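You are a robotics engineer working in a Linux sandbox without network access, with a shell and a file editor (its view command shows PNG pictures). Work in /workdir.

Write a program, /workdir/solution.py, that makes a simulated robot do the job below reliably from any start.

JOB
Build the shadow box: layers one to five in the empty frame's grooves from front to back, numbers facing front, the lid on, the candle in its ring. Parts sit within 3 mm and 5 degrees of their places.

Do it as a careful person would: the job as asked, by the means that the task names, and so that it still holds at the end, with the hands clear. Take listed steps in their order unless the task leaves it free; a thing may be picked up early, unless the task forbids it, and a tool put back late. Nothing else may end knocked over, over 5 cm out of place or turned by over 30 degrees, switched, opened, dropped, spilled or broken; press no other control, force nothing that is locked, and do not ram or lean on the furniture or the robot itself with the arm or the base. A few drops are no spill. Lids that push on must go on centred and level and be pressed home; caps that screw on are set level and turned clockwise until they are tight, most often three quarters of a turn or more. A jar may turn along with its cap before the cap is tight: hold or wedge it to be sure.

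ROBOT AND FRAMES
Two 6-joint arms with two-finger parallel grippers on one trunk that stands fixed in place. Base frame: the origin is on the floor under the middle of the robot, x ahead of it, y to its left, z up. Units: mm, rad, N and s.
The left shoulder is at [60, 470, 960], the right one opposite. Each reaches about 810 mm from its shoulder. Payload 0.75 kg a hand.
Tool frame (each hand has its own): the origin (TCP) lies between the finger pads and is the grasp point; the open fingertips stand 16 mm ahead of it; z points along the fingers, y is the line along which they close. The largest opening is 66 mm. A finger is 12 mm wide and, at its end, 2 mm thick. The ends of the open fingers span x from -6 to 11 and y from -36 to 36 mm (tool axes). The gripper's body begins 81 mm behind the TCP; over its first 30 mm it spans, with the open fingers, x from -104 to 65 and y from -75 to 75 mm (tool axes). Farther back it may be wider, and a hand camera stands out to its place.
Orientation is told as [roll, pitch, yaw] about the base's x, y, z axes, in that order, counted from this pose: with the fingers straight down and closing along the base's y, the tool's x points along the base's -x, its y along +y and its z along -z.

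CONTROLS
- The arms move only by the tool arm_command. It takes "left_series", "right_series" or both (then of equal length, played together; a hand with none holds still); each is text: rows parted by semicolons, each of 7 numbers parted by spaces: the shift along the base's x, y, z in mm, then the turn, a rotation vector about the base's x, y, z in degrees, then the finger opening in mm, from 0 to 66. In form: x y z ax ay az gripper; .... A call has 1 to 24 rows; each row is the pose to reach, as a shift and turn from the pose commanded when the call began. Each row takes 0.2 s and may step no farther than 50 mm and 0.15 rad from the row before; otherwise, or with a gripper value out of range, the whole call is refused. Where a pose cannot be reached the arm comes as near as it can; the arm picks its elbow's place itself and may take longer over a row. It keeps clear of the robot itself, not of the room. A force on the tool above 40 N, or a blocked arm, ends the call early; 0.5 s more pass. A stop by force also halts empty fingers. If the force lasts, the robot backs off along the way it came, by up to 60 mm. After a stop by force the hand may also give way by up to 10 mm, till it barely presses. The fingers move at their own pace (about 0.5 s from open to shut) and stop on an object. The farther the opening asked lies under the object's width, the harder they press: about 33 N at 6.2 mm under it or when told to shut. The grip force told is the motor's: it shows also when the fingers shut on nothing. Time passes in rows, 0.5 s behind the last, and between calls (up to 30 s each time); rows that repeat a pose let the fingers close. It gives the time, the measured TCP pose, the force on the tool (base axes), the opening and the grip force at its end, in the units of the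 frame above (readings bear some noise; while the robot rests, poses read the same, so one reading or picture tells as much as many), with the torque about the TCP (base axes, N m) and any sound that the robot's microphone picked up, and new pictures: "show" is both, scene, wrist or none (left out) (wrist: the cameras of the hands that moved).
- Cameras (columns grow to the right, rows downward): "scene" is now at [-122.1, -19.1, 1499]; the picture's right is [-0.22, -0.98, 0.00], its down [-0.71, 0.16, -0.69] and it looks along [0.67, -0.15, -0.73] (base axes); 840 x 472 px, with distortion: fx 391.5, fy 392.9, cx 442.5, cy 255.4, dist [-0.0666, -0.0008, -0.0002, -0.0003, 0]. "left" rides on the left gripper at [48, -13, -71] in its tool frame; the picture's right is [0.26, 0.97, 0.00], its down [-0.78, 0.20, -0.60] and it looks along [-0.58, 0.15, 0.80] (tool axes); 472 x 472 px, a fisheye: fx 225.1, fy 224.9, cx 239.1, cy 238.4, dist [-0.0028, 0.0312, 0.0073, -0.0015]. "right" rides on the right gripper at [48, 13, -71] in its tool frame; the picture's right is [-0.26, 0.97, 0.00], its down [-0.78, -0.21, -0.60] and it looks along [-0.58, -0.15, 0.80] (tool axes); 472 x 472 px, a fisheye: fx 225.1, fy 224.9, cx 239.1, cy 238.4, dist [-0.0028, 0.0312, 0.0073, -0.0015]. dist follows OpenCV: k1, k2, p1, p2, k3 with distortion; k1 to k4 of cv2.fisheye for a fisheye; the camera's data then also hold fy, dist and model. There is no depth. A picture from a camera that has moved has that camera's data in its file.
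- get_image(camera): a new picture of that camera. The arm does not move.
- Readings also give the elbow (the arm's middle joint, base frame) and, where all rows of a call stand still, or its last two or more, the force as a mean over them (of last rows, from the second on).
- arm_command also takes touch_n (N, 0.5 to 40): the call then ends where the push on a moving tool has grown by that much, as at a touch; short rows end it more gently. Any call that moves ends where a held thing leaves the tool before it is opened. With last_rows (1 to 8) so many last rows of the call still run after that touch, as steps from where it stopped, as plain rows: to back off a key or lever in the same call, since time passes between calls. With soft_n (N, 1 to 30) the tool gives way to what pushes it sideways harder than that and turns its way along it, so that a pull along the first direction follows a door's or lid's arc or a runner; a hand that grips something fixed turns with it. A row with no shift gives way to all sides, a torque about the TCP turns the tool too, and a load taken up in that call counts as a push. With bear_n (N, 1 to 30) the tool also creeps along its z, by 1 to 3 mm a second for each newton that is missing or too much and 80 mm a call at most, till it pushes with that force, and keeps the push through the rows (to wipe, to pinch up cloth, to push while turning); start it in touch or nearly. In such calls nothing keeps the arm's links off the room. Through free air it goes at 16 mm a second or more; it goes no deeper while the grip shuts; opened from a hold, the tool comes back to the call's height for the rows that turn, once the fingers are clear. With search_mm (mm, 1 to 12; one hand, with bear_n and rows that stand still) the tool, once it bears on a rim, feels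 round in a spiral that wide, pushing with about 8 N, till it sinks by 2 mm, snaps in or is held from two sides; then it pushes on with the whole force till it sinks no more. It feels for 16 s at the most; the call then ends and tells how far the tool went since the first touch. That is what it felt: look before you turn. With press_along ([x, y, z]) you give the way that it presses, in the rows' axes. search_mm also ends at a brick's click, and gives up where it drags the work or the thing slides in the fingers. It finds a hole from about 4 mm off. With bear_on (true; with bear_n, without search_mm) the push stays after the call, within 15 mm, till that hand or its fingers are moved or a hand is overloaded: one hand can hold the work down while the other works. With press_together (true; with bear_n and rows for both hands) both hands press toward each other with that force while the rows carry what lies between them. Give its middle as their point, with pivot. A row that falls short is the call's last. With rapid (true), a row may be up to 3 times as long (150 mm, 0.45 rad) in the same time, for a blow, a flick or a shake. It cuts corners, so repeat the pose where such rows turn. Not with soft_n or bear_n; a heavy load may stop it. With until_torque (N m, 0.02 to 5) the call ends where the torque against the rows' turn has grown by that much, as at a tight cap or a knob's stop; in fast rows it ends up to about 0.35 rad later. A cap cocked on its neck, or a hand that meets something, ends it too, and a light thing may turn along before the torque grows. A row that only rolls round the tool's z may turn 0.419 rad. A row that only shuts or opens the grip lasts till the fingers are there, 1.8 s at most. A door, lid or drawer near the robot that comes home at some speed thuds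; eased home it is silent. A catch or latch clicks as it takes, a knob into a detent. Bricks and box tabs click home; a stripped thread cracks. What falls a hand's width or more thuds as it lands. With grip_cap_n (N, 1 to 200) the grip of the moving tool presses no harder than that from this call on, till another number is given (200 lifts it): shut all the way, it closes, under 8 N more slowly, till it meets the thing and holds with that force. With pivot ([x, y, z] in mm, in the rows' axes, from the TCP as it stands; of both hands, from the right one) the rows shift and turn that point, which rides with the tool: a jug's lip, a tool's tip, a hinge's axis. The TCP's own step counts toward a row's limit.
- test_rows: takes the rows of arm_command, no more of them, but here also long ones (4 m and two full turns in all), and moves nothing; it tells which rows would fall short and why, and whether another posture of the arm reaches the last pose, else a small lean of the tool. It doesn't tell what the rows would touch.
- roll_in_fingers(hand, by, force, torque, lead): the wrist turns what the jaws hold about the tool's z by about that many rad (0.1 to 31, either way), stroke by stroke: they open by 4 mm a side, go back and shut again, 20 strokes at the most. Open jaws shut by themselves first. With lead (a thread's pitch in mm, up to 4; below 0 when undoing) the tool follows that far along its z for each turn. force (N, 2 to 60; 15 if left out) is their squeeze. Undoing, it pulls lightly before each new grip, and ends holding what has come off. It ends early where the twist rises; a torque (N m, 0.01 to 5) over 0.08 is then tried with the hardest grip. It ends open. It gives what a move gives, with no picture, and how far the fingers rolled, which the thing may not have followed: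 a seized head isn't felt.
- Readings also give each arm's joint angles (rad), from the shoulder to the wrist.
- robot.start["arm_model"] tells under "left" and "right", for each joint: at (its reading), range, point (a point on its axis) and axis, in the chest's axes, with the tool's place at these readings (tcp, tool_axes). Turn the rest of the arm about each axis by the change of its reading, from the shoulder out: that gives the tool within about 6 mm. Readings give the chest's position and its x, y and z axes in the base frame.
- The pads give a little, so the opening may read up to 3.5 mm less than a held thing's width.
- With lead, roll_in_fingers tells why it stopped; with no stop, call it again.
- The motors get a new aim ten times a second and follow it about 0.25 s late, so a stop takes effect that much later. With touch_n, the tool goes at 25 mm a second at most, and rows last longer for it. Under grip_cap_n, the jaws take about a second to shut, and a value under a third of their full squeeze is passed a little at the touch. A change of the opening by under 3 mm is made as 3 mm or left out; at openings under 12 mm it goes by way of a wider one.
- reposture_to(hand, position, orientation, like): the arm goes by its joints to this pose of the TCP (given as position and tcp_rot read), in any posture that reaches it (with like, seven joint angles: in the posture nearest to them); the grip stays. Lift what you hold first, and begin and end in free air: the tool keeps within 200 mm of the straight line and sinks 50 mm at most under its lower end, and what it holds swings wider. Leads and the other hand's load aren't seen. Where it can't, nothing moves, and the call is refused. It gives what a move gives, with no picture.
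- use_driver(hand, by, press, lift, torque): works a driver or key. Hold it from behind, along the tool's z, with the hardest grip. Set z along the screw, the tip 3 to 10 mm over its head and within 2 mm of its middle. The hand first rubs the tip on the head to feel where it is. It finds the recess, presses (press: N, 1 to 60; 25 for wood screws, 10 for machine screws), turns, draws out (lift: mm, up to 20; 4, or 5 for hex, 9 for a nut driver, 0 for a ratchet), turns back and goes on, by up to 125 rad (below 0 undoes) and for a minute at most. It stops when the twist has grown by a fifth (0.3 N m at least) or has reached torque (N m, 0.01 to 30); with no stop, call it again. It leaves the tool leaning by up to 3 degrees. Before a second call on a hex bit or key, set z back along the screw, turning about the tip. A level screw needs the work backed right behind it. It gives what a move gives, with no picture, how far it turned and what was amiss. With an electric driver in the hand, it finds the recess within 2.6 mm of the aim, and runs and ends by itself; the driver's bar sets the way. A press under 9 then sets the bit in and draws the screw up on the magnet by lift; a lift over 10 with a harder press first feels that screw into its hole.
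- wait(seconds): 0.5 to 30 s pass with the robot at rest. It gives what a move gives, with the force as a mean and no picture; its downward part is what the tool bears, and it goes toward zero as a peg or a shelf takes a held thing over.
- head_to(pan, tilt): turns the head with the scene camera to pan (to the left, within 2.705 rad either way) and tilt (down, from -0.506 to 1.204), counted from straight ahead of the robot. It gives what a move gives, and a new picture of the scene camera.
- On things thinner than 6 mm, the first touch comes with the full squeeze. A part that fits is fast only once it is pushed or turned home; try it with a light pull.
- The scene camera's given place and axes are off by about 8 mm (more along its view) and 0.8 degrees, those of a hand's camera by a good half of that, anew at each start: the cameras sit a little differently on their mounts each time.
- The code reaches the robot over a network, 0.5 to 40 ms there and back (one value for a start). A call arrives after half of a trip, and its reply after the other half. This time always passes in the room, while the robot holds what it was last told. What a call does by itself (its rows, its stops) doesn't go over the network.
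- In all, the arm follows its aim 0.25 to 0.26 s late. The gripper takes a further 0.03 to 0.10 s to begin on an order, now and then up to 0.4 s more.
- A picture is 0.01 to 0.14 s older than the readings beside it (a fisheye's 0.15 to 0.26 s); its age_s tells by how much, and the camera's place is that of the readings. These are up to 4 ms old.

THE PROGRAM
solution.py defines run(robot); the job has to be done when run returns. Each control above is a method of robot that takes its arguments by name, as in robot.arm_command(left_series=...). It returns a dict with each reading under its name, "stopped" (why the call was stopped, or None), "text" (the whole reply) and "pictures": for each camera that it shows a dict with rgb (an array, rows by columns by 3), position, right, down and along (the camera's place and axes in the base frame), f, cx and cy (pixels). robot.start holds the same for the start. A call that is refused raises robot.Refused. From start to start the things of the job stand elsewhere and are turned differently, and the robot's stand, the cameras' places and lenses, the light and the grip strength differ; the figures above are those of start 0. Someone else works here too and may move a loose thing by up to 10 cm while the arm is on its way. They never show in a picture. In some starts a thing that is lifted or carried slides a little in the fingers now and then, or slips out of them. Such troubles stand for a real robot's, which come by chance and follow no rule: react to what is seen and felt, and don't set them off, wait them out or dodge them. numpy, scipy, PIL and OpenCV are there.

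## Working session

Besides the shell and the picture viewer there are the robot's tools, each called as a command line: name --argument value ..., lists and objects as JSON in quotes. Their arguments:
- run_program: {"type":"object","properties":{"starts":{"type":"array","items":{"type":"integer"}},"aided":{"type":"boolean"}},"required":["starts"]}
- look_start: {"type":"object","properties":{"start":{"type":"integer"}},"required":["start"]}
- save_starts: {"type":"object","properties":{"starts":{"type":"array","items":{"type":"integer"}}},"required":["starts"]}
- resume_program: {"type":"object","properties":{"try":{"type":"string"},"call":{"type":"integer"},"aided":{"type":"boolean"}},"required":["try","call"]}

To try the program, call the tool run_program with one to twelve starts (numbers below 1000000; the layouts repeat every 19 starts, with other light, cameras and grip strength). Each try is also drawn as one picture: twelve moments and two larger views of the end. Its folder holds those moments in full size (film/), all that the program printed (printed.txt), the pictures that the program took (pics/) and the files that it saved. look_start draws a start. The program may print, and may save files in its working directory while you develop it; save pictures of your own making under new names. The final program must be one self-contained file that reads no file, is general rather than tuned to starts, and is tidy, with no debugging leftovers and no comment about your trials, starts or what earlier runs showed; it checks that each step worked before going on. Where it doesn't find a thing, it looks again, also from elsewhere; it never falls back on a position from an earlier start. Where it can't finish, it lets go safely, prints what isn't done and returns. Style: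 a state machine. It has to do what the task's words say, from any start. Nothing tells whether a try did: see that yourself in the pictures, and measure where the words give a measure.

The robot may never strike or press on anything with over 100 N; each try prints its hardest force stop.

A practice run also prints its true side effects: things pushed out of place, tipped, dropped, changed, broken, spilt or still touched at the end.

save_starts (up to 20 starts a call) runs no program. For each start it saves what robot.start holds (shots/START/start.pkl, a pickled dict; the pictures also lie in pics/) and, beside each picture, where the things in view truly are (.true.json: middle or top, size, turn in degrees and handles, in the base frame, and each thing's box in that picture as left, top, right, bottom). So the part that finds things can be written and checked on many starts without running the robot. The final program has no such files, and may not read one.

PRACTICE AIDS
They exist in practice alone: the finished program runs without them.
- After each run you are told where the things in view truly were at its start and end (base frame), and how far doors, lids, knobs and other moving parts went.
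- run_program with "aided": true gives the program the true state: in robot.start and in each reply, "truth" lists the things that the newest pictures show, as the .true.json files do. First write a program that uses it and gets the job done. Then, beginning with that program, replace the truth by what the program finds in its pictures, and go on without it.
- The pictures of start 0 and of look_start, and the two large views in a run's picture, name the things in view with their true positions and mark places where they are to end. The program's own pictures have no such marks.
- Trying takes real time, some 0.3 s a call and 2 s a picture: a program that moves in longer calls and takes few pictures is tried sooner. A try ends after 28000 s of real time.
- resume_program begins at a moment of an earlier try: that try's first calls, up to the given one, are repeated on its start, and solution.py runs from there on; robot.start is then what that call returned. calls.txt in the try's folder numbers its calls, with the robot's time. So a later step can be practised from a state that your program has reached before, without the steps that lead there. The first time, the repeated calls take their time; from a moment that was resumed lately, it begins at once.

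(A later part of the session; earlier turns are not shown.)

run_program --starts '[0,3,6,7,13,16,18,5]' --aided true

```text
start 0: the program ran to its end; ended at 1070 s after 393 calls; force stops 0; side effects: sb candle is still touched; picture: runs/016_start0/film.png
truly, at the start (base frame, mm): empty shadow frame middle [440.0, -121.0, 802.0], turned -64.0 degrees; green scene layer middle [451.0, 65.0, 813.0], turned -90.0 degrees; red scene layer middle [511.0, 65.0, 813.0], turned -90.0 degrees; teal scene layer middle [391.0, 65.0, 813.0], turned -90.0 degrees; purple scene layer middle [481.0, 65.0, 813.0], turned -90.0 degrees; blue scene layer middle [415.0, 65.0, 813.0], turned -90.0 degrees; shadow frame lid middle [408.0, -297.0, 775.0], turned -90.0 degrees; battery candle middle [522.0, -295.0, 793.0], turned -176.0 degrees; slotted layer holder middle [448.0, 65.0, 760.0], turned -90.0 degrees; teal project mat middle [448.0, -160.0, 744.0], turned -90.0 degrees; glued sample scene middle [488.0, -472.0, 825.0], turned -90.0 degrees
truly, at the end (base frame, mm): empty shadow frame middle [440.0, -121.0, 802.0], turned -64.0 degrees; green scene layer middle [401.0, -141.0, 817.0], turned -64.0 degrees; red scene layer middle [410.0, -136.0, 817.0], turned -64.0 degrees; teal scene layer middle [418.0, -131.0, 817.0], turned -64.0 degrees; shadow frame lid middle [418.0, -133.0, 874.0], turned -64.0 degrees; battery candle middle [536.0, -144.0, 985.0], turned 61.0 degrees; teal project mat middle [448.0, -160.0, 744.0], turned -90.0 degrees; card blank middle [670.0, -100.0, 741.0], turned -86.0 degrees; rubber stamp middle [700.0, -270.0, 753.0], turned -90.0 degrees; slotted layer holder middle [433.0, 58.0, 760.0], turned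 -90.0 degrees; rubber stamp middle [640.0, -340.0, 753.0], turned -84.0 degrees; card scrap middle [630.0, 100.0, 741.0], turned -170.0 degrees; glued sample scene middle [488.0, -472.0, 825.0], turned -90.0 degrees; gift tag middle [833.0, -100.0, 741.0], turned -94.0 degrees; gift tag middle [833.0, -190.0, 741.0], turned -85.0 degrees; ink cube middle [740.0, 120.0, 755.0], turned -100.0 degrees
truly, parts that move: dies drawer slides from 0 (shut) to 304 (open) mm: 0 at the start, 0 to 0 on the way, 0 at the end
-1.8 -1. ] yaw 158 tilt 1
      settle x1 right [0.8 0.3 1.8] Fz 2.1
   [323] watch q [90 88 73 74] n [313 272  33 156] feet [ 0.   0.5 17.1] rot [0.  2.1 1.4] hold [ 0.6  0.  -1.7] [ 0.3  0.1 -1.6]
        TRUE-mine [-0.4  0.2 -0.4] yaw 160 tilt 1
[323 128s] insert candle
Trouble with the candle: it or the frame is not where it should be
[327 129s] back_off candle
[340 130s] begin candle
[340 130s] survey candle
   reg mat 0.98 sample 0.85 frame 0.90 lid 0.99 holder 0.88 cam [  0.1  -0.   -0.3  -4.8   0.5 -11.8]
[341 131s] carry candle
Trouble with the candle: the right arm stopped: it fell short
[344 131s] back_off candle
[347 131s] begin candle
[347 131s] survey candle
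   reg mat 0.98 sample 0.79 frame 0.91 lid 0.99 holder 0.89 cam [  0.1  -0.   -0.3  -4.5   0.4 -11.9]
[348 132s] carry candle
Trouble with the candle: the right arm stopped: it fell short
[351 133s] back_off candle
[354 133s] begin candle
[354 133s] survey candle
   reg mat 0.98 sample 0.85 frame 0.92 lid 0.99 holder 0.91 cam [  0.   -0.   -0.3  -4.4  -0.3 -11.5]
[355 134s] carry candle
Trouble with the candle: the right arm stopped: it fell short
[358 134s] back_off candle
[361 134s] begin candle
[361 134s] survey candle
   reg mat 0.98 sample 0.83 frame 0.91 lid 0.97 holder 0.89 cam [  0.1  -0.1  -0.3  -3.2  -0.1 -11.9]
[362 135s] carry candle
Trouble with the candle: the right arm stopped: it fell short
[365 136s] back_off candle
[368 136s] begin candle
[368 136s] survey candle
   reg mat 0.98 sample 0.82 frame 0.93 lid 1.00 holder 0.89 cam [  0.1  -0.   -0.3  -4.2  -0.2 -11. ]
[369 137s] carry candle
Trouble with the candle: the right arm stopped: it fell short
[372 137s] back_off candle
[375 137s] begin candle
[375 137s] survey candle
   reg mat 0.98 sample 0.83 frame 0.90 lid 0.98 holder 0.88 cam [  0.   -0.   -0.3  -3.6  -1.4 -10.9]
[376 139s] carry candle
Trouble with the candle: the right arm stopped: it fell short
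[379 139s] back_off candle
[382 139s] begin candle
[382 139s] survey candle
   reg mat 0.98 sample 0.85 frame 0.88 lid 0.99 holder 0.89 cam [  0.   -0.1  -0.3  -2.8  -1.7 -11.4]
[383 140s] carry candle
Trouble with the candle: the right arm stopped: it fell short
[386 141s] back_off candle
[389 141s] begin candle
[389 141s] survey candle
   reg mat 0.98 sample 0.82 frame 0.88 lid 0.99 holder 0.89 cam [ -0.   -0.1  -0.3  -2.8  -2.1 -10.8]
[390 142s] carry candle
Trouble with the candle: the right arm stopped: it fell short
[393 142s] give_up candle
Not done: the candle

start 3: the program ran to its end; ended at 869 s after 339 calls; force stops 0; side effects: none; picture: runs/016_start3/film.png
truly, at the start (base frame, mm): empty shadow frame middle [318.0, -117.0, 802.0], turned 133.0 degrees; green scene layer middle [351.0, 63.0, 813.0], turned -89.0 degrees; red scene layer middle [411.0, 63.0, 813.0], turned -89.0 degrees; teal scene layer middle [291.0, 62.0, 813.0], turned -89.0 degrees; purple scene layer middle [381.0, 63.0, 813.0], turned -89.0 degrees; blue scene layer middle [316.0, 62.0, 813.0], turned -89.0 degrees; shadow frame lid middle [312.0, -300.0, 775.0], turned -89.0 degrees; battery candle middle [405.0, -298.0, 793.0], turned -179.0 degrees; slotted layer holder middle [348.0, 63.0, 760.0], turned -89.0 degrees; card scrap middle [530.0, 100.0, 741.0], turned -170.0 degrees; teal project mat middle [351.0, -162.0, 744.0], turned -89.0 degrees; card blank middle [570.0, -100.0, 741.0], turned -86.0 degrees; ink cube middle [640.0, 120.0, 755.0], turned -100.0 degrees; card blank middle [560.0, 260.0, 741.0], turned -91.0 degrees; glued sample scene middle [395.0, -474.0, 825.0], turned -89.0 degrees
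truly, at the end (base frame, mm): empty shadow frame middle [318.0, -117.0, 802.0], turned 133.0 degrees; shadow frame lid middle [336.0, -101.0, 874.0], turned -47.0 degrees; battery candle middle [293.0, -141.0, 805.0], turned -35.0 degrees; glued sample scene middle [395.0, -474.0, 825.0], turned -89.0 degrees; envelope middle [560.0, -490.0, 741.0], turned -88.0 degrees; card blank middle [560.0, 420.0, 741.0], turned -88.0 degrees; rubber stamp middle [540.0, -340.0, 753.0], turned -84.0 degrees; card scrap middle [570.0, 590.0, 741.0], turned -80.0 degrees
.1 -0.9] yaw -180 tilt 0
   inserted to 0.4 [-0.2 -0.7  0.4] Fz 9.2 release
[290 104s] release lid
   grip right 29.0 -> 29.0
[293 104s] check lid
   reg mat 0.91 frame 0.77 1 0.10 lid 0.94 holder 0.92 cam [ 0.2 -0.1  0.1  0.1 -0.7  1. ]
   reg mat 0.98 frame 0.97 lid 0.98 candle 1.00 holder 0.78 cam [ 0.4 -0.3  0.   2.1  1.9  0.3]
   grip right 66.0 -> 66.0
[299 106s] survey candle
   reg mat 0.98 sample 0.87 frame 0.91 lid 0.98 candle 0.97 holder 0.83 cam [  0.1   0.4  -0.3 -10.9  -0.5 -15.1]
[300 107s] choose candle
   plan right tilt 15 release 0
[300 111s] reach candle
   reg mat 1.00 sample 0.85 frame 0.70 candle 0.96 cam [-0.2  0.1 -0.4  3.3 -2.5  0.7]
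   [302] tool-grip [-3.4 -4.3 72.5] [ 1.2 -1.8 -0.1]
[302 112s] grasp candle
      settle x2 right [ 1.  -0.4  0.1] Fz 2.0
   reg mat 1.00 sample 0.90 frame 0.86 candle 0.91 cam [ 0.2  0.1  0.1 -0.3  0.2  0.4]
   [305] tool-grip [ 0.9  0.  29.8] [0.  0.  0.3]
      settle x1 right [-0.9 -0.9 -0.4] Fz 1.0
   reg mat 1.00 sample 0.89 candle 0.78 cam [-0.1 -0.  -0.   0.2 -0.5  0.1]
   [307] tool-grip [-0.7 -0.8 -0.8] [ 0.2 -0.1  0.8]
   grip right 0.0 -> 28.5
[308 113s] lift candle
[309 113s] carry candle
[312 113s] post_watcher candle
   reg mat 0.98 frame 0.84 lid 0.93 holder 0.96 cam [ 0.7  0.1  0.1 -1.4  0.1 -6.1]
   [318] watch q [86 76 97 74] n [276 249  37 177] feet [-0.5 24.6 70.7] rot [2.1 1.6 0.4] hold [ 1.  -0.1 -1.4] [-0.6  0.1 -0.7]
        TRUE-mine [ 0.2 -1.3 -1. ] yaw -165 tilt 3
[318 119s] align candle
      settle x1 right [-2.3  0.9 -0.2] Fz 2.5
   [321] watch q [ 81  77 100  79] n [235 369  27 188] feet [ 2.1  0.7 35.1] rot [-0.2 -1.   0.9] hold [ 0.9 -0.1 -1.4] [-0.7 -0.  -1.5]
        TRUE-mine [-0.5 -1.9 -1.4] yaw -165 tilt 0
      settle x1 right [ 0.1  0.5 -0.3] Fz 1.4
   [324] watch q [83 76 96 81] n [224 408  26 179] feet [ 0.  -0.6 16.6] rot [-0.1 -0.5  0.6] hold [ 1.  -0.1 -1.4] [-0.8 -0.1 -2.1]
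        TRUE-mine [ 0.2 -1.7 -0.9] yaw -166 tilt 1
[324 122s] insert candle
   [328] watch q [ 82  77 100  74] n [208 345   9 155] feet [0.7 0.5 3.3] rot [0.1 1.8 0.4] hold [ 1.  -0.  -1.8] [-0.6  1.4 -1.8]
        TRUE-mine [-0.4 -1.1 -1.6] yaw -167 tilt 3
   inserted to 3.3 [0.7 0.5 3.3] Fz 13.9 release
[328 124s] release candle
   grip right 40.0 -> 39.5
[331 124s] check candle
   reg mat 0.96 frame 0.88 lid 0.96 candle 0.76 holder 0.96 cam [ 0.   0.2  0.1 -0.9 -0.7  0.5]
   reg mat 1.00 frame 0.74 lid 0.64 candle 0.76 cam [-0.1 -0.4 -0.2 -0.2 -0.2 -0.9]
   grip right 66.0 -> 66.0

start 6: the program ran to its end; ended at 1501 s after 605 calls; force stops 0; side effects: none; picture: runs/016_start6/film.png
truly, at the start (base frame, mm): empty shadow frame middle [336.0, -134.0, 802.0], turned -89.0 degrees; green scene layer middle [344.0, 51.0, 813.0], turned -89.0 degrees; red scene layer middle [404.0, 52.0, 813.0], turned -89.0 degrees; teal scene layer middle [283.0, 50.0, 813.0], turned -89.0 degrees; purple scene layer middle [373.0, 52.0, 813.0], turned -89.0 degrees; blue scene layer middle [308.0, 51.0, 813.0], turned -89.0 degrees; shadow frame lid middle [307.0, -311.0, 775.0], turned -89.0 degrees; battery candle middle [406.0, -293.0, 793.0], turned -179.0 degrees; slotted layer holder middle [341.0, 51.0, 760.0], turned -89.0 degrees; glued sample scene middle [390.0, -485.0, 825.0], turned -89.0 degrees; teal project mat middle [344.0, -174.0, 744.0], turned -89.0 degrees; card scrap middle [530.0, 100.0, 741.0], turned -170.0 degrees; rubber stamp middle [540.0, -340.0, 753.0], turned -84.0 degrees; card blank middle [570.0, -100.0, 741.0], turned -86.0 degrees; envelope middle [560.0, -490.0, 741.0], turned -88.0 degrees; ink cube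 middle [640.0, 120.0, 755.0], turned -100.0 degrees
truly, at the end (base frame, mm): empty shadow frame middle [300.0, -157.0, 802.0], turned -113.0 degrees; green scene layer middle [260.0, -141.0, 817.0], turned -113.0 degrees; red scene layer middle [269.0, -145.0, 817.0], turned -113.0 degrees; teal scene layer middle [278.0, -149.0, 817.0], turned -113.0 degrees; shadow frame lid middle [277.0, -147.0, 874.0], turned -113.0 degrees; battery candle middle [331.0, -171.0, 805.0], turned 35.0 degrees; glued sample scene middle [390.0, -485.0, 825.0], turned -89.0 degrees; envelope middle [560.0, -490.0, 741.0], turned -88.0 degrees; card blank middle [560.0, 420.0, 741.0], turned -88.0 degrees; rubber stamp middle [540.0, -340.0, 753.0], turned -84.0 degrees
e 0.91 1 0.88 lid 1.00 holder 0.85 cam [-0.1 -0.8 -1.1  5.4 -3.5  3.8]
[539 196s] carry candle
[542 196s] post_watcher candle
   reg mat 0.82 frame 0.78 lid 0.68 holder 0.88 cam [-0.2 -0.  -0.1  1.  -0.5 -0.1]
   [547] watch q [84 71 76 67] n [204 269  33 166] feet [ 7.8 17.8 47.7] rot [ 1.2 -2.5 -0.5] hold [2.1 0.  8.7] [-0.4 -5.5 -1.8]
        TRUE-mine [-1.1 -1.2 -0.9] yaw 144 tilt 3
[547 201s] align candle
      settle x2 right [ 0.5 -1.   0.1] Fz 1.6
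   [551] watch q [86 73 47 71] n [205 342  31 169] feet [ 0.8  0.7 34.6] rot [-0.2  0.9 -0.1] hold [2.2 0.  8.6] [-0.4 -5.5 -1.8]
        TRUE-mine [-1.  -0.   0.1] yaw 144 tilt 0
      settle x5 right [-0.1  0.3  0.3] Fz 1.1
   [558] watch q [85 74 53 59] n [191 396  40 164] feet [-0.3  0.6 15.2] rot [-0.1 -0.6 -0. ] hold [ 2.3 -0.  10.8] [-0.5 -5.  -1.9]
        TRUE-mine [-0.8 -1.4 -1.5] yaw 144 tilt 0
[558 204s] insert candle
Trouble with the candle: it or the frame is not where it should be
[562 205s] back_off candle
[575 206s] begin candle
[575 206s] survey candle
   reg mat 0.97 sample 0.86 frame 0.94 1 0.94 lid 1.00 holder 0.86 cam [-0.1 -0.8 -1.2  5.5 -3.1  4.4]
[576 207s] carry candle
[579 207s] post_watcher candle
   reg mat 0.63 frame 0.77 lid 0.42 holder 0.56 cam [-0.1  0.5  0.2 -1.4 -0.7 -2.2]
   [584] watch q [85 76 90 61] n [373 269  40 174] feet [ 6.1 17.8 49.7] rot [ 1.6 -2.6 -0. ] hold [ 2.2 -0.1 13. ] [-0.5 -7.2 -1.6]
        TRUE-mine [-0.  -0.4 -0.9] yaw 145 tilt 3
[584 211s] align candle
      settle x2 right [-0.3  0.1  0.4] Fz 1.7
   [588] watch q [85 77 73 73] n [309 339  50 173] feet [ 1.6 -1.8 31.9] rot [-0.3 -0.5 -0.3] hold [ 3.   0.1 15.9] [-0.5 -8.1 -1.5]
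        TRUE-mine [-1.1  0.1 -0.2] yaw 145 tilt 1
      settle x1 right [-0.1 -0.3 -0.2] Fz 1.8
   [591] watch q [86 73 77 63] n [288 379  52 170] feet [ 0.2  0.2 16.6] rot [ 0.9 -0.3  0.3] hold [ 2.6 -0.1 16.4] [-0.4 -7.8 -1.6]
        TRUE-mine [-0.1 -1.1 -0.9] yaw 145 tilt 1
[591 214s] insert candle
   [595] watch q [86 73 84 51] n [284 346  39 150] feet [-0.1 -0.   2.6] rot [ 0.3 -0.3  0.4] hold [ 2.4 -0.2 16.3] [-0.8 -7.7 -1.9]
        TRUE-mine [ 0.7 -0.5 -0.9] yaw 145 tilt 0
   inserted to 2.6 [-0.1 -0.   2.6] Fz 17.5 release
[595 216s] release candle
   grip right 40.0 -> 40.3
[598 216s] check candle
   reg mat 0.68 frame 0.69 lid 0.42 candle 0.36 holder 0.56 cam [ 0.7  0.4 -0.4 -2.4  2.6 -1.1]
   reg mat 0.97 frame 0.82 lid 0.85 candle 0.43 holder 0.93 cam [-0.4 -0.3 -1.2 -1.9 -3.3 -0.5]
   grip right 66.0 -> 66.0

start 7: the program ran to its end; ended at 868 s after 340 calls; force stops 0; side effects: none; picture: runs/016_start7/film.png
truly, at the start (base frame, mm): empty shadow frame middle [388.0, -111.0, 802.0], turned -90.0 degrees; green scene layer middle [398.0, 74.0, 813.0], turned -90.0 degrees; red scene layer middle [458.0, 75.0, 813.0], turned -90.0 degrees; teal scene layer middle [338.0, 74.0, 813.0], turned -90.0 degrees; purple scene layer middle [428.0, 75.0, 813.0], turned -90.0 degrees; blue scene layer middle [363.0, 74.0, 813.0], turned -90.0 degrees; shadow frame lid middle [356.0, -288.0, 775.0], turned -90.0 degrees; battery candle middle [456.0, -270.0, 793.0], turned -180.0 degrees; slotted layer holder middle [395.0, 74.0, 760.0], turned -90.0 degrees; teal project mat middle [396.0, -151.0, 744.0], turned -90.0 degrees; glued sample scene middle [437.0, -462.0, 825.0], turned -90.0 degrees; card scrap middle [580.0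, 100.0, 741.0], turned -170.0 degrees; rubber stamp middle [590.0, -340.0, 753.0], turned -84.0 degrees; card blank middle [610.0, 260.0, 741.0], turned -91.0 degrees; card blank middle [620.0, -100.0, 741.0], turned -86.0 degrees; ink cube middle [690.0, 120.0, 755.0], turned -100.0 degrees
truly, at the end (base frame, mm): empty shadow frame middle [387.0, -111.0, 802.0], turned -91.0 degrees; green scene layer middle [344.0, -112.0, 817.0], turned -91.0 degrees; red scene layer middle [353.0, -110.0, 817.0], turned -90.0 degrees; teal scene layer middle [364.0, -111.0, 817.0], turned -91.0 degrees; shadow frame lid middle [362.0, -112.0, 874.0], turned 89.0 degrees; battery candle middle [421.0, -112.0, 805.0], turned 83.0 degrees; glued sample scene middle [437.0, -462.0, 825.0], turned -90.0 degrees
truly, parts that move: dies drawer slides from 0 (shut) to 304 (open) mm: 0 at the start, 0 to 0 on the way, 0 at the end
yaw -178 tilt 0
   inserted to 0.1 [-0.3  0.1  0.1] Fz 8.3 release
[290 109s] release lid
   grip right 29.0 -> 28.9
[293 109s] check lid
   reg mat 0.99 frame 0.79 1 0.74 lid 0.87 holder 0.84 cam [-0.1 -0.1  0.4  0.8 -0.   0.5]
   reg mat 0.72 frame 0.82 lid 0.83 holder 0.61 cam [ 0.2 -0.1  0.2  0.1  1.  -0.1]
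   grip right 66.0 -> 65.9
[300 112s] survey candle
   reg mat 0.98 sample 0.85 frame 0.90 lid 0.98 candle 0.95 holder 1.00 cam [ -1.1   0.2  -0.4  -3.4 -13.7   7.9]
[301 113s] choose candle
   plan right tilt 10 release 0
[301 118s] reach candle
   reg mat 0.89 sample 0.73 frame 0.41 candle 0.86 cam [ 0.2 -0.  -0.4 -0.6  0.1  2. ]
   [303] tool-grip [-6.3 -4.7 70.5] [ 1.7 -0.8 -0.8]
[303 119s] grasp candle
      settle x2 right [-0.7 -0.7 -0.5] Fz 2.2
   reg mat 0.87 sample 0.72 frame 0.50 candle 0.71 cam [-0.  -0.2 -0.   1.  -0.6 -0.1]
   [306] tool-grip [ 0.1 -0.3 29.2] [ 0.2 -0.   0.1]
      settle x1 right [ 0.5 -0.5  0.9] Fz 1.7
   reg mat 0.63 sample 0.70 frame 0.40 candle 0.79 cam [-0.1  0.4  0.  -0.8 -0.8  0.5]
   [308] tool-grip [ 0.5 -1.   0.1] [-0.2 -0.2 -0.2]
   grip right 0.0 -> 28.5
[309 121s] lift candle
[310 121s] carry candle
[314 122s] post_watcher candle
   reg mat 0.99 frame 0.90 lid 0.78 holder 1.00 cam [-0.  -0.2 -0.3  1.1 -2.5 -0.7]
   [319] watch q [ 94  80 100  61] n [299 253  53 177] feet [ 8.7 29.6 65.4] rot [ 3.5  0.5 -0.6] hold [ 0.8 -0.1 -0.7] [0.2 0.2 0.2]
        TRUE-mine [-0.1 -0.6 -0.6] yaw 173 tilt 3
[319 126s] align candle
      settle x2 right [-0.   0.   0.2] Fz 1.3
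   [323] watch q [95 71 63 59] n [240 397  53 184] feet [-0.2  0.  34.9] rot [-0.6 -0.1  0. ] hold [ 0.9 -0.  -0.8] [0.3 0.  0.1]
        TRUE-mine [-0.8 -0.6 -0.2] yaw 175 tilt 1
      settle x1 right [-0.1 -0.2  0. ] Fz 2.0
   [326] watch q [94 84 79 61] n [221 433  42 172] feet [-0.2  0.2 16.3] rot [ 0.4 -0.3 -0.1] hold [ 0.5 -0.  -0.1] [0.3 0.3 0.4]
        TRUE-mine [-0.1 -0.9 -0.6] yaw 175 tilt 0
[326 129s] insert candle
   [330] watch q [96 77 78 47] n [212 392  23 159] feet [-1.   0.6  2.1] rot [ 0.4 -0.2 -0.2] hold [ 0.6 -0.2 -0.3] [ 0.4 -0.1  0.7]
        TRUE-mine [ 0.7 -0.3 -0.4] yaw 173 tilt 0
   inserted to 2.1 [-1.   0.6  2.1] Fz 12.8 release
[330 130s] release candle
   grip right 40.0 -> 40.6
[333 131s] check candle
   reg mat 0.99 frame 0.83 lid 0.81 candle 0.53 holder 0.97 cam [ 0.  -0.  -0.   0.5 -0.4  0.4]
   reg mat 0.96 frame 0.70 lid 0.76 candle 0.33 holder 0.91 cam [ 0.3 -0.4 -0.4  0.4  1.4  1.8]
   grip right 66.0 -> 65.9

start 13: the program ran to its end; ended at 1494 s after 570 calls; force stops 0; side effects: sb candle is still touched; picture: runs/016_start13/film.png
truly, at the start (base frame, mm): empty shadow frame middle [385.0, -94.0, 802.0], turned -89.0 degrees; green scene layer middle [392.0, 91.0, 813.0], turned -89.0 degrees; red scene layer middle [452.0, 92.0, 813.0], turned -89.0 degrees; teal scene layer middle [332.0, 90.0, 813.0], turned -89.0 degrees; purple scene layer middle [422.0, 91.0, 813.0], turned -89.0 degrees; blue scene layer middle [357.0, 90.0, 813.0], turned -89.0 degrees; shadow frame lid middle [355.0, -272.0, 775.0], turned -89.0 degrees; battery candle middle [455.0, -253.0, 793.0], turned -179.0 degrees; teal project mat middle [393.0, -134.0, 744.0], turned -89.0 degrees; slotted layer holder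 middle [389.0, 91.0, 760.0], turned -89.0 degrees; glued sample scene middle [439.0, -445.0, 825.0], turned -89.0 degrees; rubber stamp middle [590.0, -290.0, 753.0], turned -84.0 degrees; rubber stamp middle [650.0, -220.0, 753.0], turned -90.0 degrees; card blank middle [620.0, -50.0, 741.0], turned -86.0 degrees; card scrap middle [580.0, 150.0, 741.0], turned -170.0 degrees; envelope middle [610.0, -440.0, 741.0], turned -88.0 degrees
truly, at the end (base frame, mm): empty shadow frame middle [365.0, -109.0, 802.0], turned -101.0 degrees; green scene layer middle [323.0, -101.0, 817.0], turned -101.0 degrees; red scene layer middle [333.0, -102.0, 817.0], turned -101.0 degrees; teal scene layer middle [342.0, -104.0, 817.0], turned -101.0 degrees; shadow frame lid middle [341.0, -104.0, 874.0], turned 79.0 degrees; battery candle middle [398.0, -116.0, 818.0], turned 43.0 degrees; teal project mat middle [393.0, -134.0, 744.0], turned -89.0 degrees; slotted layer holder middle [372.0, 91.0, 760.0], turned -86.0 degrees; card blank middle [620.0, -50.0, 741.0], turned -86.0 degrees; rubber stamp middle [590.0, -290.0, 753.0], turned -84.0 degrees; rubber stamp middle [650.0, -220.0, 753.0], turned -90.0 degrees; ink cube middle [690.0, 170.0, 755.0], turned -100.0 degrees; glued sample scene middle [439.0, -445.0, 825.0], turned -89.0 degrees; card blank middle [610.0, 310.0, 741.0], turned -91.0 degrees; gift tag middle [783.0, -140.0, 741.0], turned -85.0 degrees; gift tag middle [783.0, -51.0, 741.0], turned -94.0 degrees
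truly, parts that move: dies drawer slides from 0 (shut) to 304 (open) mm: 0 at the start, 0 to 0 on the way, 0 at the end
259  48 171] feet [ 3.7 22.3 51.2] rot [ 1.3 -1.4 -0.5] hold [-0.3 -0.4 -1.2] [-1.   1.5 -2.9]
        TRUE-mine [ 2.2  0.3 -1.5] yaw 142 tilt 2
[503 188s] align candle
      settle x2 right [-0.3 -0.7 -1.1] Fz 1.8
   [507] watch q [94 68 67 63] n [256 357  54 173] feet [ 1.8 -0.5 33.9] rot [-0.2 -0.4 -0.8] hold [ 0.1 -0.4 -1.6] [-0.9  1.2 -2.9]
        TRUE-mine [ 1.4 -0.5 -1.2] yaw 142 tilt 1
      settle x1 right [ 0.3 -0.1  0.4] Fz 1.5
   [510] watch q [95 50 69 43] n [235 382  48 166] feet [-0.1  0.4 15.6] rot [-0.3 -0.2  0.1] hold [ 0.1 -0.5 -1.5] [-0.8  1.  -2.9]
        TRUE-mine [ 1.  -0.5 -0.9] yaw 143 tilt 1
[510 192s] insert candle
Trouble with the candle: it or the frame is not where it should be
[514 194s] back_off candle
[526 194s] begin candle
[526 194s] survey candle
   reg mat 0.99 sample 0.83 frame 0.95 1 0.94 lid 1.00 holder 0.82 cam [ 0.4 -0.1 -1.  -0.2  4.1 12.3]
[527 195s] carry candle
[530 195s] post_watcher candle
   reg mat 0.76 frame 0.89 lid 0.73 holder 0.81 cam [ 0.3 -0.  -0.2 -0.1  0.9 -0.7]
   [535] watch q [95 79 96 66] n [297 243  47 171] feet [ 2.5 24.4 51. ] rot [ 1.  -1.  -0.5] hold [ 0.5 -0.2 -1.9] [-0.8  1.  -2.4]
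        TRUE-mine [ 1.  -0.1 -1.3] yaw 143 tilt 1
[535 200s] align candle
      settle x2 right [ 0.6 -0.2  0.4] Fz 1.8
   [539] watch q [95 68 52 66] n [240 354  56 175] feet [ 1.1  0.7 34.2] rot [-1.1  0.3 -0.6] hold [ 0.5 -0.2 -2. ] [-0.8  1.  -2.4]
        TRUE-mine [ 0.4  0.1 -0.5] yaw 143 tilt 1
      settle x1 right [-0.6 -0.2 -0.2] Fz 1.5
Trouble with the candle: it or the frame is not where it should be
[542 203s] back_off candle
[553 203s] begin candle
[553 203s] survey candle
   reg mat 0.98 sample 0.85 frame 0.97 1 0.94 lid 1.00 holder 0.83 cam [ 0.4 -0.3 -1.4  3.7  8.6  9.3]
[554 205s] carry candle
[557 205s] post_watcher candle
   reg mat 0.72 frame 0.93 lid 0.83 holder 0.73 cam [ 0.3 -0.  -0.1  1.7  4.1  3.6]
   [562] watch q [96 76 91 62] n [308 276  46 170] feet [ 6.  19.5 51.6] rot [ 1.8 -0.3 -0.5] hold [-0.5 -0.4 -1.1] [-0.7  2.1 -2. ]
        TRUE-mine [ 1.2 -0.1 -0.9] yaw 143 tilt 2
[562 209s] align candle
      settle x2 right [-0.2  0.6 -1.5] Fz 1.0
   [566] watch q [97 67 55 63] n [248 366  55 173] feet [ 0.4  0.  33.3] rot [-0.3 -0.6  0. ] hold [ 0.2 -0.3 -1.7] [-0.7  1.2 -2.3]
        TRUE-mine [ 0.8 -0.1 -0.6] yaw 144 tilt 1
      settle x2 right [-0.8 -0.4 -0.4] Fz 0.9
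Trouble with the candle: it or the frame is not where it should be
[570 213s] give_up candle
Not done: the candle

start 16: the program ran to its end; ended at 1008 s after 386 calls; force stops 0; side effects: none; picture: runs/016_start16/film.png
truly, at the start (base frame, mm): empty shadow frame middle [341.0, 30.0, 802.0], turned -90.0 degrees; green scene layer middle [351.0, 215.0, 813.0], turned -90.0 degrees; red scene layer middle [411.0, 215.0, 813.0], turned -90.0 degrees; teal scene layer middle [291.0, 215.0, 813.0], turned -90.0 degrees; purple scene layer middle [381.0, 215.0, 813.0], turned -90.0 degrees; blue scene layer middle [315.0, 215.0, 813.0], turned -90.0 degrees; shadow frame lid middle [308.0, -147.0, 775.0], turned -90.0 degrees; battery candle middle [408.0, -130.0, 793.0], turned 180.0 degrees; slotted layer holder middle [348.0, 215.0, 760.0], turned -90.0 degrees; teal project mat middle [348.0, -10.0, 744.0], turned -90.0 degrees; card scrap middle [530.0, 250.0, 741.0], turned -170.0 degrees; card blank middle [560.0, 410.0, 741.0], turned -91.0 degrees; ink cube middle [640.0, 270.0, 755.0], turned -100.0 degrees; glued sample scene middle [388.0, -322.0, 825.0], turned -90.0 degrees; card blank middle [570.0, 50.0, 741.0], turned -86.0 degrees; rubber stamp middle [540.0, -190.0, 753.0], turned -84.0 degrees
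truly, at the end (base frame, mm): empty shadow frame middle [340.0, 30.0, 802.0], turned -90.0 degrees; green scene layer middle [297.0, 30.0, 817.0], turned -90.0 degrees; red scene layer middle [307.0, 31.0, 817.0], turned -90.0 degrees; teal scene layer middle [317.0, 30.0, 817.0], turned -90.0 degrees; shadow frame lid middle [315.0, 30.0, 874.0], turned 90.0 degrees; battery candle middle [375.0, 30.0, 805.0], turned 54.0 degrees; glued sample scene middle [388.0, -322.0, 825.0], turned -90.0 degrees; slotted layer holder middle [333.0, 223.0, 760.0], turned -89.0 degrees; powdered card middle [570.0, -520.0, 741.0], turned -92.0 degrees; card blank middle [560.0, 570.0, 741.0], turned -88.0 degrees; card blank middle [560.0, 410.0, 741.0], turned -91.0 degrees
.1] Fz 1.8
   reg mat 0.91 sample 0.92 frame 0.66 lid 0.56 candle 0.74 cam [-0.1  0.   0.1 -0.1 -0.1  0.3]
   [338] tool-grip [-0.4  0.4  0.9] [-0.2 -0.1  0.3]
   grip right 0.0 -> 28.4
[339 155s] lift candle
[340 155s] carry candle
[342 155s] set_aside candle
      settle x1 right [1.1 2.4 3.4] Fz 1.6
[345 155s] release candle
   grip right 40.0 -> 40.3
[348 155s] check candle
   grip right 66.0 -> 65.9
[350 155s] survey candle
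   reg mat 0.99 sample 0.80 frame 0.97 lid 0.99 candle 1.00 holder 1.00 cam [ -0.2   0.3  -0.   -2.3  -4.8 -10.1]
[351 157s] choose candle
   plan left tilt 45 release 0
[351 166s] reach candle
   reg mat 0.94 sample 0.87 candle 0.90 cam [ 0.2  0.1  0.1  1.8 -0.9  0.3]
   [354] tool-grip [-0.2  2.4 65.4] [ 0.9  0.5 -0.7]
[354 167s] grasp candle
      settle x1 left [ 1.9 -0.1  4.1] Fz 2.5
   reg mat 0.98 sample 0.83 candle 0.66 cam [-0.   0.  -0.   0.3 -0.2  0.4]
   [356] tool-grip [ 1.9 -0.8 33.9] [-4.1 -0.5 -2.8]
      settle x1 left [-0.6 -0.1  0. ] Fz 1.8
   reg mat 0.78 sample 0.94 frame 0.84 candle 0.61 cam [-0.2 -0.1 -0.1  0.5 -1.  -0.1]
   [358] tool-grip [-0.3  0.5 -0.8] [ 0.6 -0.1  0.3]
   grip left 0.0 -> 28.4
[359 168s] lift candle
[360 169s] carry candle
[361 169s] post_watcher candle
   reg mat 0.93 frame 0.87 lid 0.92 cam [ 0.4 -0.5 -0.2  1.   0.  -1.7]
   [365] watch q [79 87 70 76] n [235 361  33 212] feet [ 3.5 23.9 84.2] rot [ 2.4 -2.1  0.8] hold [-2.1 -0.2 -2.1] [-0.6 -0.5  0.4]
        TRUE-mine [ 0.9 -0.9 -1.4] yaw 144 tilt 3
[365 174s] align candle
      settle x2 left [-0.5  0.5  0.6] Fz 1.3
   [369] watch q [82 80 57 62] n [174 451  59 185] feet [-0.5 -1.  35.1] rot [-0.5  0.3  0.1] hold [-2.3  0.  -1.8] [-0.6 -0.2  0.2]
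        TRUE-mine [ 0.1 -0.5 -1.4] yaw 143 tilt 0
      settle x1 left [-0.6 -0.   0.2] Fz 2.0
   [372] watch q [73 77 48 66] n [167 483  51 215] feet [ 0.5 -0.2 15.9] rot [-0.2 -0.4  0.7] hold [-2.3 -0.1 -1.9] [-1.1 -0.2 -0.3]
        TRUE-mine [-0.4 -0.6 -1.2] yaw 143 tilt 1
[372 178s] insert candle
   [376] watch q [72 75 39 67] n [173 473  39 176] feet [-0.7 -0.2  2.6] rot [ 0.1 -0.7  0.8] hold [-1.9 -0.3 -2.2] [-1.3 -0.4 -0.5]
        TRUE-mine [ 1.1 -0.8 -0.9] yaw 143 tilt 1
   inserted to 2.6 [-0.7 -0.2  2.6] Fz 8.4 release
[376 179s] release candle
   grip left 40.0 -> 39.6
[379 179s] check candle
   reg mat 0.94 frame 0.80 lid 0.95 candle 0.57 cam [ 0.2 -0.2  0.2  0.5  0.6  2.1]
   reg mat 0.88 frame 0.67 lid 0.31 candle 0.27 cam [0.6 0.1 0.6 0.3 1.8 0.5]
   grip left 66.0 -> 65.5

start 18: the program ran to its end; ended at 1166 s after 443 calls; force stops 0; side effects: none; picture: runs/016_start18/film.png
truly, at the start (base frame, mm): empty shadow frame middle [289.0, -102.0, 802.0], turned -171.0 degrees; green scene layer middle [303.0, 101.0, 813.0], turned -91.0 degrees; red scene layer middle [363.0, 100.0, 813.0], turned -91.0 degrees; teal scene layer middle [242.0, 101.0, 813.0], turned -91.0 degrees; purple scene layer middle [333.0, 100.0, 813.0], turned -91.0 degrees; blue scene layer middle [267.0, 101.0, 813.0], turned -91.0 degrees; shadow frame lid middle [255.0, -261.0, 775.0], turned -91.0 degrees; battery candle middle [371.0, -232.0, 793.0], turned 152.0 degrees; slotted layer holder middle [300.0, 101.0, 760.0], turned -91.0 degrees; teal project mat middle [297.0, -124.0, 744.0], turned -91.0 degrees; card scrap middle [480.0, 150.0, 741.0], turned -170.0 degrees; card blank middle [520.0, -50.0, 741.0], turned -86.0 degrees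; glued sample scene middle [334.0, -437.0, 825.0], turned -91.0 degrees; rubber stamp middle [490.0, -290.0, 753.0], turned -84.0 degrees; ink cube middle [590.0, 170.0, 755.0], turned -100.0 degrees; rubber stamp middle [550.0, -220.0, 753.0], turned -90.0 degrees
truly, at the end (base frame, mm): empty shadow frame middle [288.0, -105.0, 802.0], turned -173.0 degrees; shadow frame lid middle [284.0, -80.0, 874.0], turned -173.0 degrees; battery candle middle [291.0, -139.0, 805.0], turned -23.0 degrees; glued sample scene middle [334.0, -437.0, 825.0], turned -91.0 degrees; card blank middle [510.0, 470.0, 741.0], turned -88.0 degrees; envelope middle [510.0, -440.0, 741.0], turned -88.0 degrees; card scrap middle [520.0, 640.0, 741.0], turned -80.0 degrees; powdered card middle [520.0, -620.0, 741.0], turned -92.0 degrees; card blank middle [510.0, 310.0, 741.0], turned -91.0 degrees; rubber stamp middle [490.0, -290.0, 753.0], turned -84.0 degrees
-0.2] yaw 0 tilt 0
   inserted to -0.3 [ 0.2 -0.  -0.3] Fz 12.1 release
[387 156s] release lid
   grip right 29.0 -> 28.7
[390 156s] check lid
   reg mat 0.76 frame 0.77 lid 0.90 candle 0.69 holder 0.77 cam [ 0.1 -0.  -0.  -0.1  0.2  0. ]
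   reg mat 0.78 frame 0.96 lid 0.96 candle 0.96 holder 0.74 cam [ 0.3  0.6  0.2 -1.5  1.7 -0.6]
   grip right 66.0 -> 65.8
[396 158s] survey candle
   reg mat 0.98 sample 0.82 frame 0.78 lid 0.82 candle 0.98 holder 0.97 cam [  0.    0.1   0.   -5.3  -3.  -12. ]
[397 160s] choose candle
   plan right tilt 15 release 0
[397 163s] reach candle
   reg mat 0.93 sample 0.87 frame 0.78 candle 0.97 cam [ 0.2 -0.  -0.3  2.7 -1.1  0.3]
   [399] tool-grip [-1.8 -2.3 71.9] [ 1.3 -1.2 -0.5]
[399 164s] grasp candle
      settle x2 right [ 1.1 -1.2 -0.1] Fz 1.2
   reg mat 0.95 sample 0.85 frame 0.51 candle 0.90 cam [ 0.1  0.1  0.   0.1 -0.3  0.3]
   [402] tool-grip [ 1.3 -0.9 29.4] [0.1 0.1 0.2]
      settle x1 right [-0.2  0.1 -0.4] Fz 1.9
   reg mat 0.81 sample 0.86 frame 0.43 candle 0.83 cam [-0.1  0.2  0.2  0.6 -1.   0.3]
   [404] tool-grip [ 0.2 -0.  -1.2] [-0.1 -0.4  0.2]
   grip right 0.0 -> 28.4
[405 166s] lift candle
[406 166s] carry candle
[409 166s] post_watcher candle
   reg mat 0.98 frame 0.76 lid 0.78 holder 0.97 cam [ 0.3  0.1 -0.1 -0.8 -2.4 -3.8]
   [416] watch q [74 65 75 71] n [108 216  20 190] feet [ 5.8 31.2 60.9] rot [2.8 2.3 1.5] hold [-1.  -0.4 -0.8] [-0.5  1.  -1.5]
        TRUE-mine [ 0.3 -0.7 -1.1] yaw 150 tilt 3
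[416 172s] align candle
      settle x2 right [ 0.9  0.1 -0.8] Fz 0.6
   [420] watch q [69 66 78 72] n [ 85 396  23 193] feet [-0.2 -0.1 33.8] rot [-0.2 -0.8  0.7] hold [-0.8 -0.4 -0.9] [-0.6  0.9 -2.1]
        TRUE-mine [-0.1 -1.4 -1.1] yaw 148 tilt 1
      settle x5 right [ 0.1  0.  -0.3] Fz 1.6
   [427] watch q [72 71 77 79] n [ 71 420  22 186] feet [ 0.1  0.3 15.9] rot [-0. -0. -0.] hold [-0.8 -0.4 -0.8] [-0.7  0.9 -2.1]
        TRUE-mine [-0.3 -1.3 -1.2] yaw 147 tilt 1
[427 176s] insert candle
   [431] watch q [75 72 60 78] n [ 77 349  15 162] feet [0.5 1.3 2.9] rot [ 0.   2.2 -0.3] hold [-0.5 -0.2 -1.3] [-0.8  1.7 -1.8]
        TRUE-mine [-0.7 -0.6 -1.1] yaw 148 tilt 1
   inserted to 2.9 [0.5 1.3 2.9] Fz 14.6 release
[431 177s] release candle
   grip right 40.0 -> 40.3
[434 177s] check candle
   reg mat 0.97 frame 0.52 lid 0.59 candle 0.51 holder 0.95 cam [-0.7 -0.1 -0.5  0.7 -4.1  0.2]
   reg mat 0.64 frame 0.70 lid 0.78 candle 0.72 cam [-1.1  1.2 -0.2 -2.5 -1.9  0.2]
   grip right 66.0 -> 66.1

start 5: the program ran to its end; ended at 783 s after 320 calls; force stops 0; side effects: none; picture: runs/016_start5/film.png
truly, at the start (base frame, mm): empty shadow frame middle [342.0, 28.0, 802.0], turned 164.0 degrees; green scene layer middle [351.0, 215.0, 813.0], turned -90.0 degrees; red scene layer middle [411.0, 215.0, 813.0], turned -90.0 degrees; teal scene layer middle [291.0, 215.0, 813.0], turned -90.0 degrees; purple scene layer middle [381.0, 215.0, 813.0], turned -90.0 degrees; blue scene layer middle [315.0, 215.0, 813.0], turned -90.0 degrees; shadow frame lid middle [308.0, -147.0, 775.0], turned -90.0 degrees; battery candle middle [421.0, -131.0, 793.0], turned 1.0 degrees; slotted layer holder middle [348.0, 215.0, 760.0], turned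 -90.0 degrees; teal project mat middle [348.0, -10.0, 744.0], turned -90.0 degrees; card scrap middle [530.0, 250.0, 741.0], turned -170.0 degrees; glued sample scene middle [388.0, -322.0, 825.0], turned -90.0 degrees; rubber stamp middle [540.0, -190.0, 753.0], turned -84.0 degrees; card blank middle [560.0, 410.0, 741.0], turned -91.0 degrees; ink cube middle [640.0, 270.0, 755.0], turned -100.0 degrees; rubber stamp middle [600.0, -120.0, 753.0], turned -90.0 degrees
truly, at the end (base frame, mm): empty shadow frame middle [342.0, 28.0, 802.0], turned 164.0 degrees; shadow frame lid middle [349.0, 51.0, 874.0], turned -16.0 degrees; battery candle middle [332.0, -5.0, 805.0], turned 10.0 degrees; glued sample scene middle [388.0, -322.0, 825.0], turned -90.0 degrees; slotted layer holder middle [339.0, 222.0, 760.0], turned -90.0 degrees; card blank middle [560.0, 570.0, 741.0], turned -88.0 degrees; card blank middle [560.0, 410.0, 741.0], turned -91.0 degrees; powdered card middle [570.0, -520.0, 741.0], turned -92.0 degrees
3 -0.9] [0.  0.8 0.8]
        TRUE-mine [-1.1 -0.4 -0.5] yaw -180 tilt 0
   inserted to 1.0 [-0.  -0.2  1. ] Fz 9.7 release
[272 104s] release lid
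   grip right 29.0 -> 28.8
[275 104s] check lid
   reg mat 0.89 frame 0.70 lid 0.87 candle 0.96 holder 0.75 cam [ 0.2  0.2  0.1 -1.   1.   0.1]
   reg mat 0.99 frame 0.84 lid 0.81 cam [ 0.  -0.2 -0.   1.1 -0.2  0.7]
   grip right 66.0 -> 65.9
[282 106s] survey candle
   reg mat 0.99 sample 0.82 frame 0.97 lid 0.99 candle 1.00 holder 0.99 cam [ 0.   0.3  0.  -3.3 -1.8 -3.4]
[283 107s] choose candle
   plan right tilt 15 release 0
[283 110s] reach candle
   reg mat 1.00 sample 0.79 frame 0.82 lid 0.63 candle 0.95 cam [-0.2 -0.3  0.1 -1.9  0.2 -1.9]
   [285] tool-grip [-5.2 -9.7 70.8] [-0.4  0.4  0.8]
[285 111s] grasp candle
      settle x2 right [ 0.7 -1.1  0.6] Fz 2.3
   reg mat 0.99 frame 0.87 candle 0.79 cam [ 0.3 -0.1 -0.  -0.4  0.3  1.1]
   [288] tool-grip [ 1.6 -0.8 29.8] [0.2 0.1 0.5]
      settle x1 right [-0.2 -0.1 -0.3] Fz 2.9
   reg mat 0.99 candle 0.65 cam [ 0.2 -0.2  0.1 -0.6 -0.4  1.4]
   [290] tool-grip [ 0.5 -0.1 -1.7] [0.1 0.1 0.5]
   grip right 0.0 -> 28.4
[291 113s] lift candle
[292 113s] carry candle
[293 113s] post_watcher candle
   reg mat 0.93 frame 0.89 lid 0.90 holder 0.99 cam [-0.1  0.4 -0.1  1.8  4.8 -2.5]
   [298] watch q [90 75 90 65] n [254 283  21 193] feet [-2.1 25.2 67.7] rot [-0.7 -1.4  0.9] hold [-1.2 -0.2 -0.1] [-0.5  0.1 -2.1]
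        TRUE-mine [-0.  -0.9 -1. ] yaw -152 tilt 2
[298 120s] align candle
      settle x2 right [0.1 1.2 0.4] Fz 1.4
   [302] watch q [93 68 85 77] n [209 402  20 196] feet [-0.  -1.1 35.9] rot [-0.1 -1.5  1. ] hold [-0.2 -0.1 -0.8] [-0.7 -1.1 -3.2]
        TRUE-mine [-0.2 -1.3 -1.2] yaw -153 tilt 1
      settle x2 right [-0.2  0.8 -0.3] Fz 1.7
   [306] watch q [97 69 23 73] n [197 427  26 190] feet [ 0.1 -0.6 16.2] rot [ 0.1 -0.8  1. ] hold [ 0.  -0.1 -0.9] [-0.8 -1.3 -3.8]
        TRUE-mine [-0.1 -1.3 -2.5] yaw -154 tilt 1
[306 123s] insert candle
   [310] watch q [95 70 71 75] n [187 358  11 164] feet [0.5 0.5 2.9] rot [-0.2  1.6  0.8] hold [ 0.  -0.1 -1. ] [-1.  -0.9 -4.4]
        TRUE-mine [-0.8 -0.5 -1.1] yaw -154 tilt 1
   inserted to 2.9 [0.5 0.5 2.9] Fz 10.2 release
[310 125s] release candle
   grip right 40.0 -> 39.6
[313 125s] check candle
   reg mat 0.91 frame 0.93 lid 0.92 candle 0.86 holder 0.99 cam [-0.  -0.   0.1 -0.3  0.3  0.3]
   reg mat 0.96 frame 0.64 lid 0.59 candle 0.81 cam [-0.7  1.  -0.  -0.8 -1.5 -0.1]
   grip right 66.0 -> 65.5
```

```bash
cd /workdir && for r in 0 3 5 6 7 13 16 18; do echo "== $r: $(grep empty runs/016_start$r/printed.txt | tr -d '\n') | $(grep 'grip.* 0.0 ->' runs/016_start$r/printed.txt | awk '{print $NF}' | tr '\n' ' ')"; grep -B1 Trouble runs/016_start$r/printed.txt | grep -v '^--' | cut -c1-130 | head -12;  grep inserted runs/016_start$r/printed.txt | awk '{printf "%s/%s/%s ", $3, $(NF-1), substr($NF,1,1)}'; echo; done
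```

```text
== 0:    empty 0.0 25.7   empty 0.0 25.4   empty 0.0 24.4   empty 0.0 25.1 | 0.0 0.0 0.0 0.0 0.4 0.4 0.4 0.4 0.4 18.8 28.8 
[323 128s] insert candle
Trouble with the candle: it or the frame is not where it should be
[341 131s] carry candle
Trouble with the candle: the right arm stopped: it fell short
[348 132s] carry candle
Trouble with the candle: the right arm stopped: it fell short
[355 134s] carry candle
Trouble with the candle: the right arm stopped: it fell short
[362 135s] carry candle
Trouble with the candle: the right arm stopped: it fell short
[369 137s] carry candle
Trouble with the candle: the right arm stopped: it fell short
11.5/2.0/r 20.1/1.4/r 2.4/9.7/r 13.4/1.6/r 5.2/2.9/r 0.1/8.6/r 
== 3:    empty 0.0 15.9   empty 0.0 15.5   empty 0.0 15.5   empty 0.0 15.5 | 0.0 0.0 0.0 0.0 0.5 0.5 0.5 0.5 0.5 19.0 28.5 
10.1/2.5/r 2.8/3.5/r 2.2/6.1/r 2.4/14.6/r 3.6/2.4/r 0.4/9.2/r 3.3/13.9/r 
== 5:    empty 0.0 16.0   empty 0.0 15.6   empty 0.0 17.6   empty 0.0 17.4 | 0.0 0.0 0.0 0.0 0.7 0.7 0.7 0.7 0.7 18.7 28.4 
10.8/2.7/r 3.0/3.8/r 3.5/3.7/r 4.0/2.2/r 4.4/1.7/r 1.0/9.7/r 2.9/10.2/r 
== 6:    empty 0.0 26.4   empty 0.0 26.1   empty 0.0 23.7   empty 0.0 23.4 | 0.0 0.0 0.0 0.0 0.4 0.5 0.4 0.4 0.4 18.8 28.4 
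[323 125s] insert candle
Trouble with the candle: it or the frame is not where it should be
[355 137s] insert candle
Trouble with the candle: it or the frame is not where it should be
[387 149s] insert candle
Trouble with the candle: it or the frame is not where it should be
[421 161s] insert candle
Trouble with the candle: it or the frame is not where it should be
[453 171s] insert candle
Trouble with the candle: it or the frame is not where it should be
[488 183s] insert candle
Trouble with the candle: it or the frame is not where it should be
9.8/2.0/r 13.0/3.0/r 2.7/3.4/r 2.1/13.8/r 4.8/2.6/r -0.2/7.5/r 2.6/17.5/r 
== 7:    empty 0.0 25.8   empty 0.0 26.0   empty 0.0 24.7   empty 0.0 24.4 | 0.0 0.0 0.0 0.0 0.4 0.4 0.4 0.4 0.4 18.7 28.5 
11.7/2.4/r 18.1/1.3/r 2.4/2.2/r 2.0/12.5/r 5.3/0.9/r 0.1/8.3/r 2.1/12.8/r 
== 13:    empty 0.0 26.1   empty 0.0 26.1   empty 0.0 25.8   empty 0.0 25.9 | 0.0 0.0 0.0 0.0 0.4 0.4 0.4 0.4 0.4 18.8 28.3 
      settle x3 right [ 0.2 -0.4 -0.8] Fz 1.2
Trouble with the candle: it or the frame is not where it should be
[355 137s] insert candle
Trouble with the candle: it or the frame is not where it should be
[389 149s] insert candle
Trouble with the candle: it or the frame is not where it should be
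[421 161s] insert candle
Trouble with the candle: it or the frame is not where it should be
[452 172s] insert candle
Trouble with the candle: it or the frame is not where it should be
      settle x2 right [-0.1  0.2  0.5] Fz 1.6
Trouble with the candle: it or the frame is not where it should be
11.8/1.6/r 17.3/0.9/r 2.3/4.1/r 15.8/2.1/r 5.2/1.5/r 0.8/13.4/r 
== 16:    empty 0.0 25.6   empty 0.0 25.8   empty 0.0 25.7   empty 0.0 25.9 | 0.0 0.0 0.0 0.0 0.4 0.4 0.4 0.4 0.4 18.7 28.4 28.4 
   reg mat 0.99 frame 0.71 holder 0.49 5 0.64 cam [ 0.2  0.1  0.1 -0.7  0.1 -0.7]
Trouble with layer 5: the holder is not where it was
   reg mat 1.00 frame 0.73 holder 0.49 5 0.64 cam [ 0.1  0.2 -0.  -1.1  0.5 -0.3]
Trouble with layer 5: the holder is not where it was
   reg mat 1.00 frame 0.71 holder 0.47 5 0.64 cam [-0.1  0.2  0.1 -1.1 -0.4 -0.7]
Trouble with layer 5: the holder is not where it was
4.9/1.1/r 11.8/2.1/r 10.4/2.2/r 10.0/1.5/r 17.5/1.8/r 0.1/5.0/r 2.6/8.4/r 
== 18:    empty 0.0 22.9   empty 0.0 23.7   empty 0.0 26.1   empty 0.0 25.8 | 0.0 0.0 0.0 0.0 0.3 0.3 0.3 0.3 0.3 18.8 28.4 
   reg mat 0.56 frame 0.42 holder 0.46 3 0.38 4 0.42 5 0.52 cam [-0.   0.   0.  -0.1 -0.6  0.1]
Trouble with layer 3: the holder is not where it was
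   reg mat 0.58 frame 0.44 holder 0.50 3 0.43 4 0.46 5 0.56 cam [ 0.1 -0.  -0.   0.3 -0.1  0.3]
Trouble with layer 3: the holder is not where it was
   reg mat 0.51 frame 0.43 holder 0.44 3 0.37 4 0.38 5 0.48 cam [-0.   0.   0.  -0.1 -0.2  0. ]
Trouble with layer 3: the holder is not where it was
   reg mat 0.51 frame 0.39 holder 0.46 3 0.36 4 0.39 5 0.47 cam [-0.  -0.1 -0.   0.2 -0.3  0.2]
Trouble with layer 3: the holder is not where it was
   reg mat 0.51 holder 0.44 3 0.37 4 0.36 5 0.46 cam [-0.   0.1 -0.  -0.1 -0.4  0.3]
Trouble with layer 3: the holder is not where it was
   reg mat 0.57 holder 0.46 3 0.39 4 0.42 5 0.49 cam [ 0.   0.   0.   0.1 -0.4  0. ]
Trouble with layer 3: the holder is not where it was
12.1/3.4/r 3.7/8.5/r 3.3/7.2/r 2.5/15.7/r 5.2/1.5/r -0.3/12.1/r 2.9/14.6/r 
```

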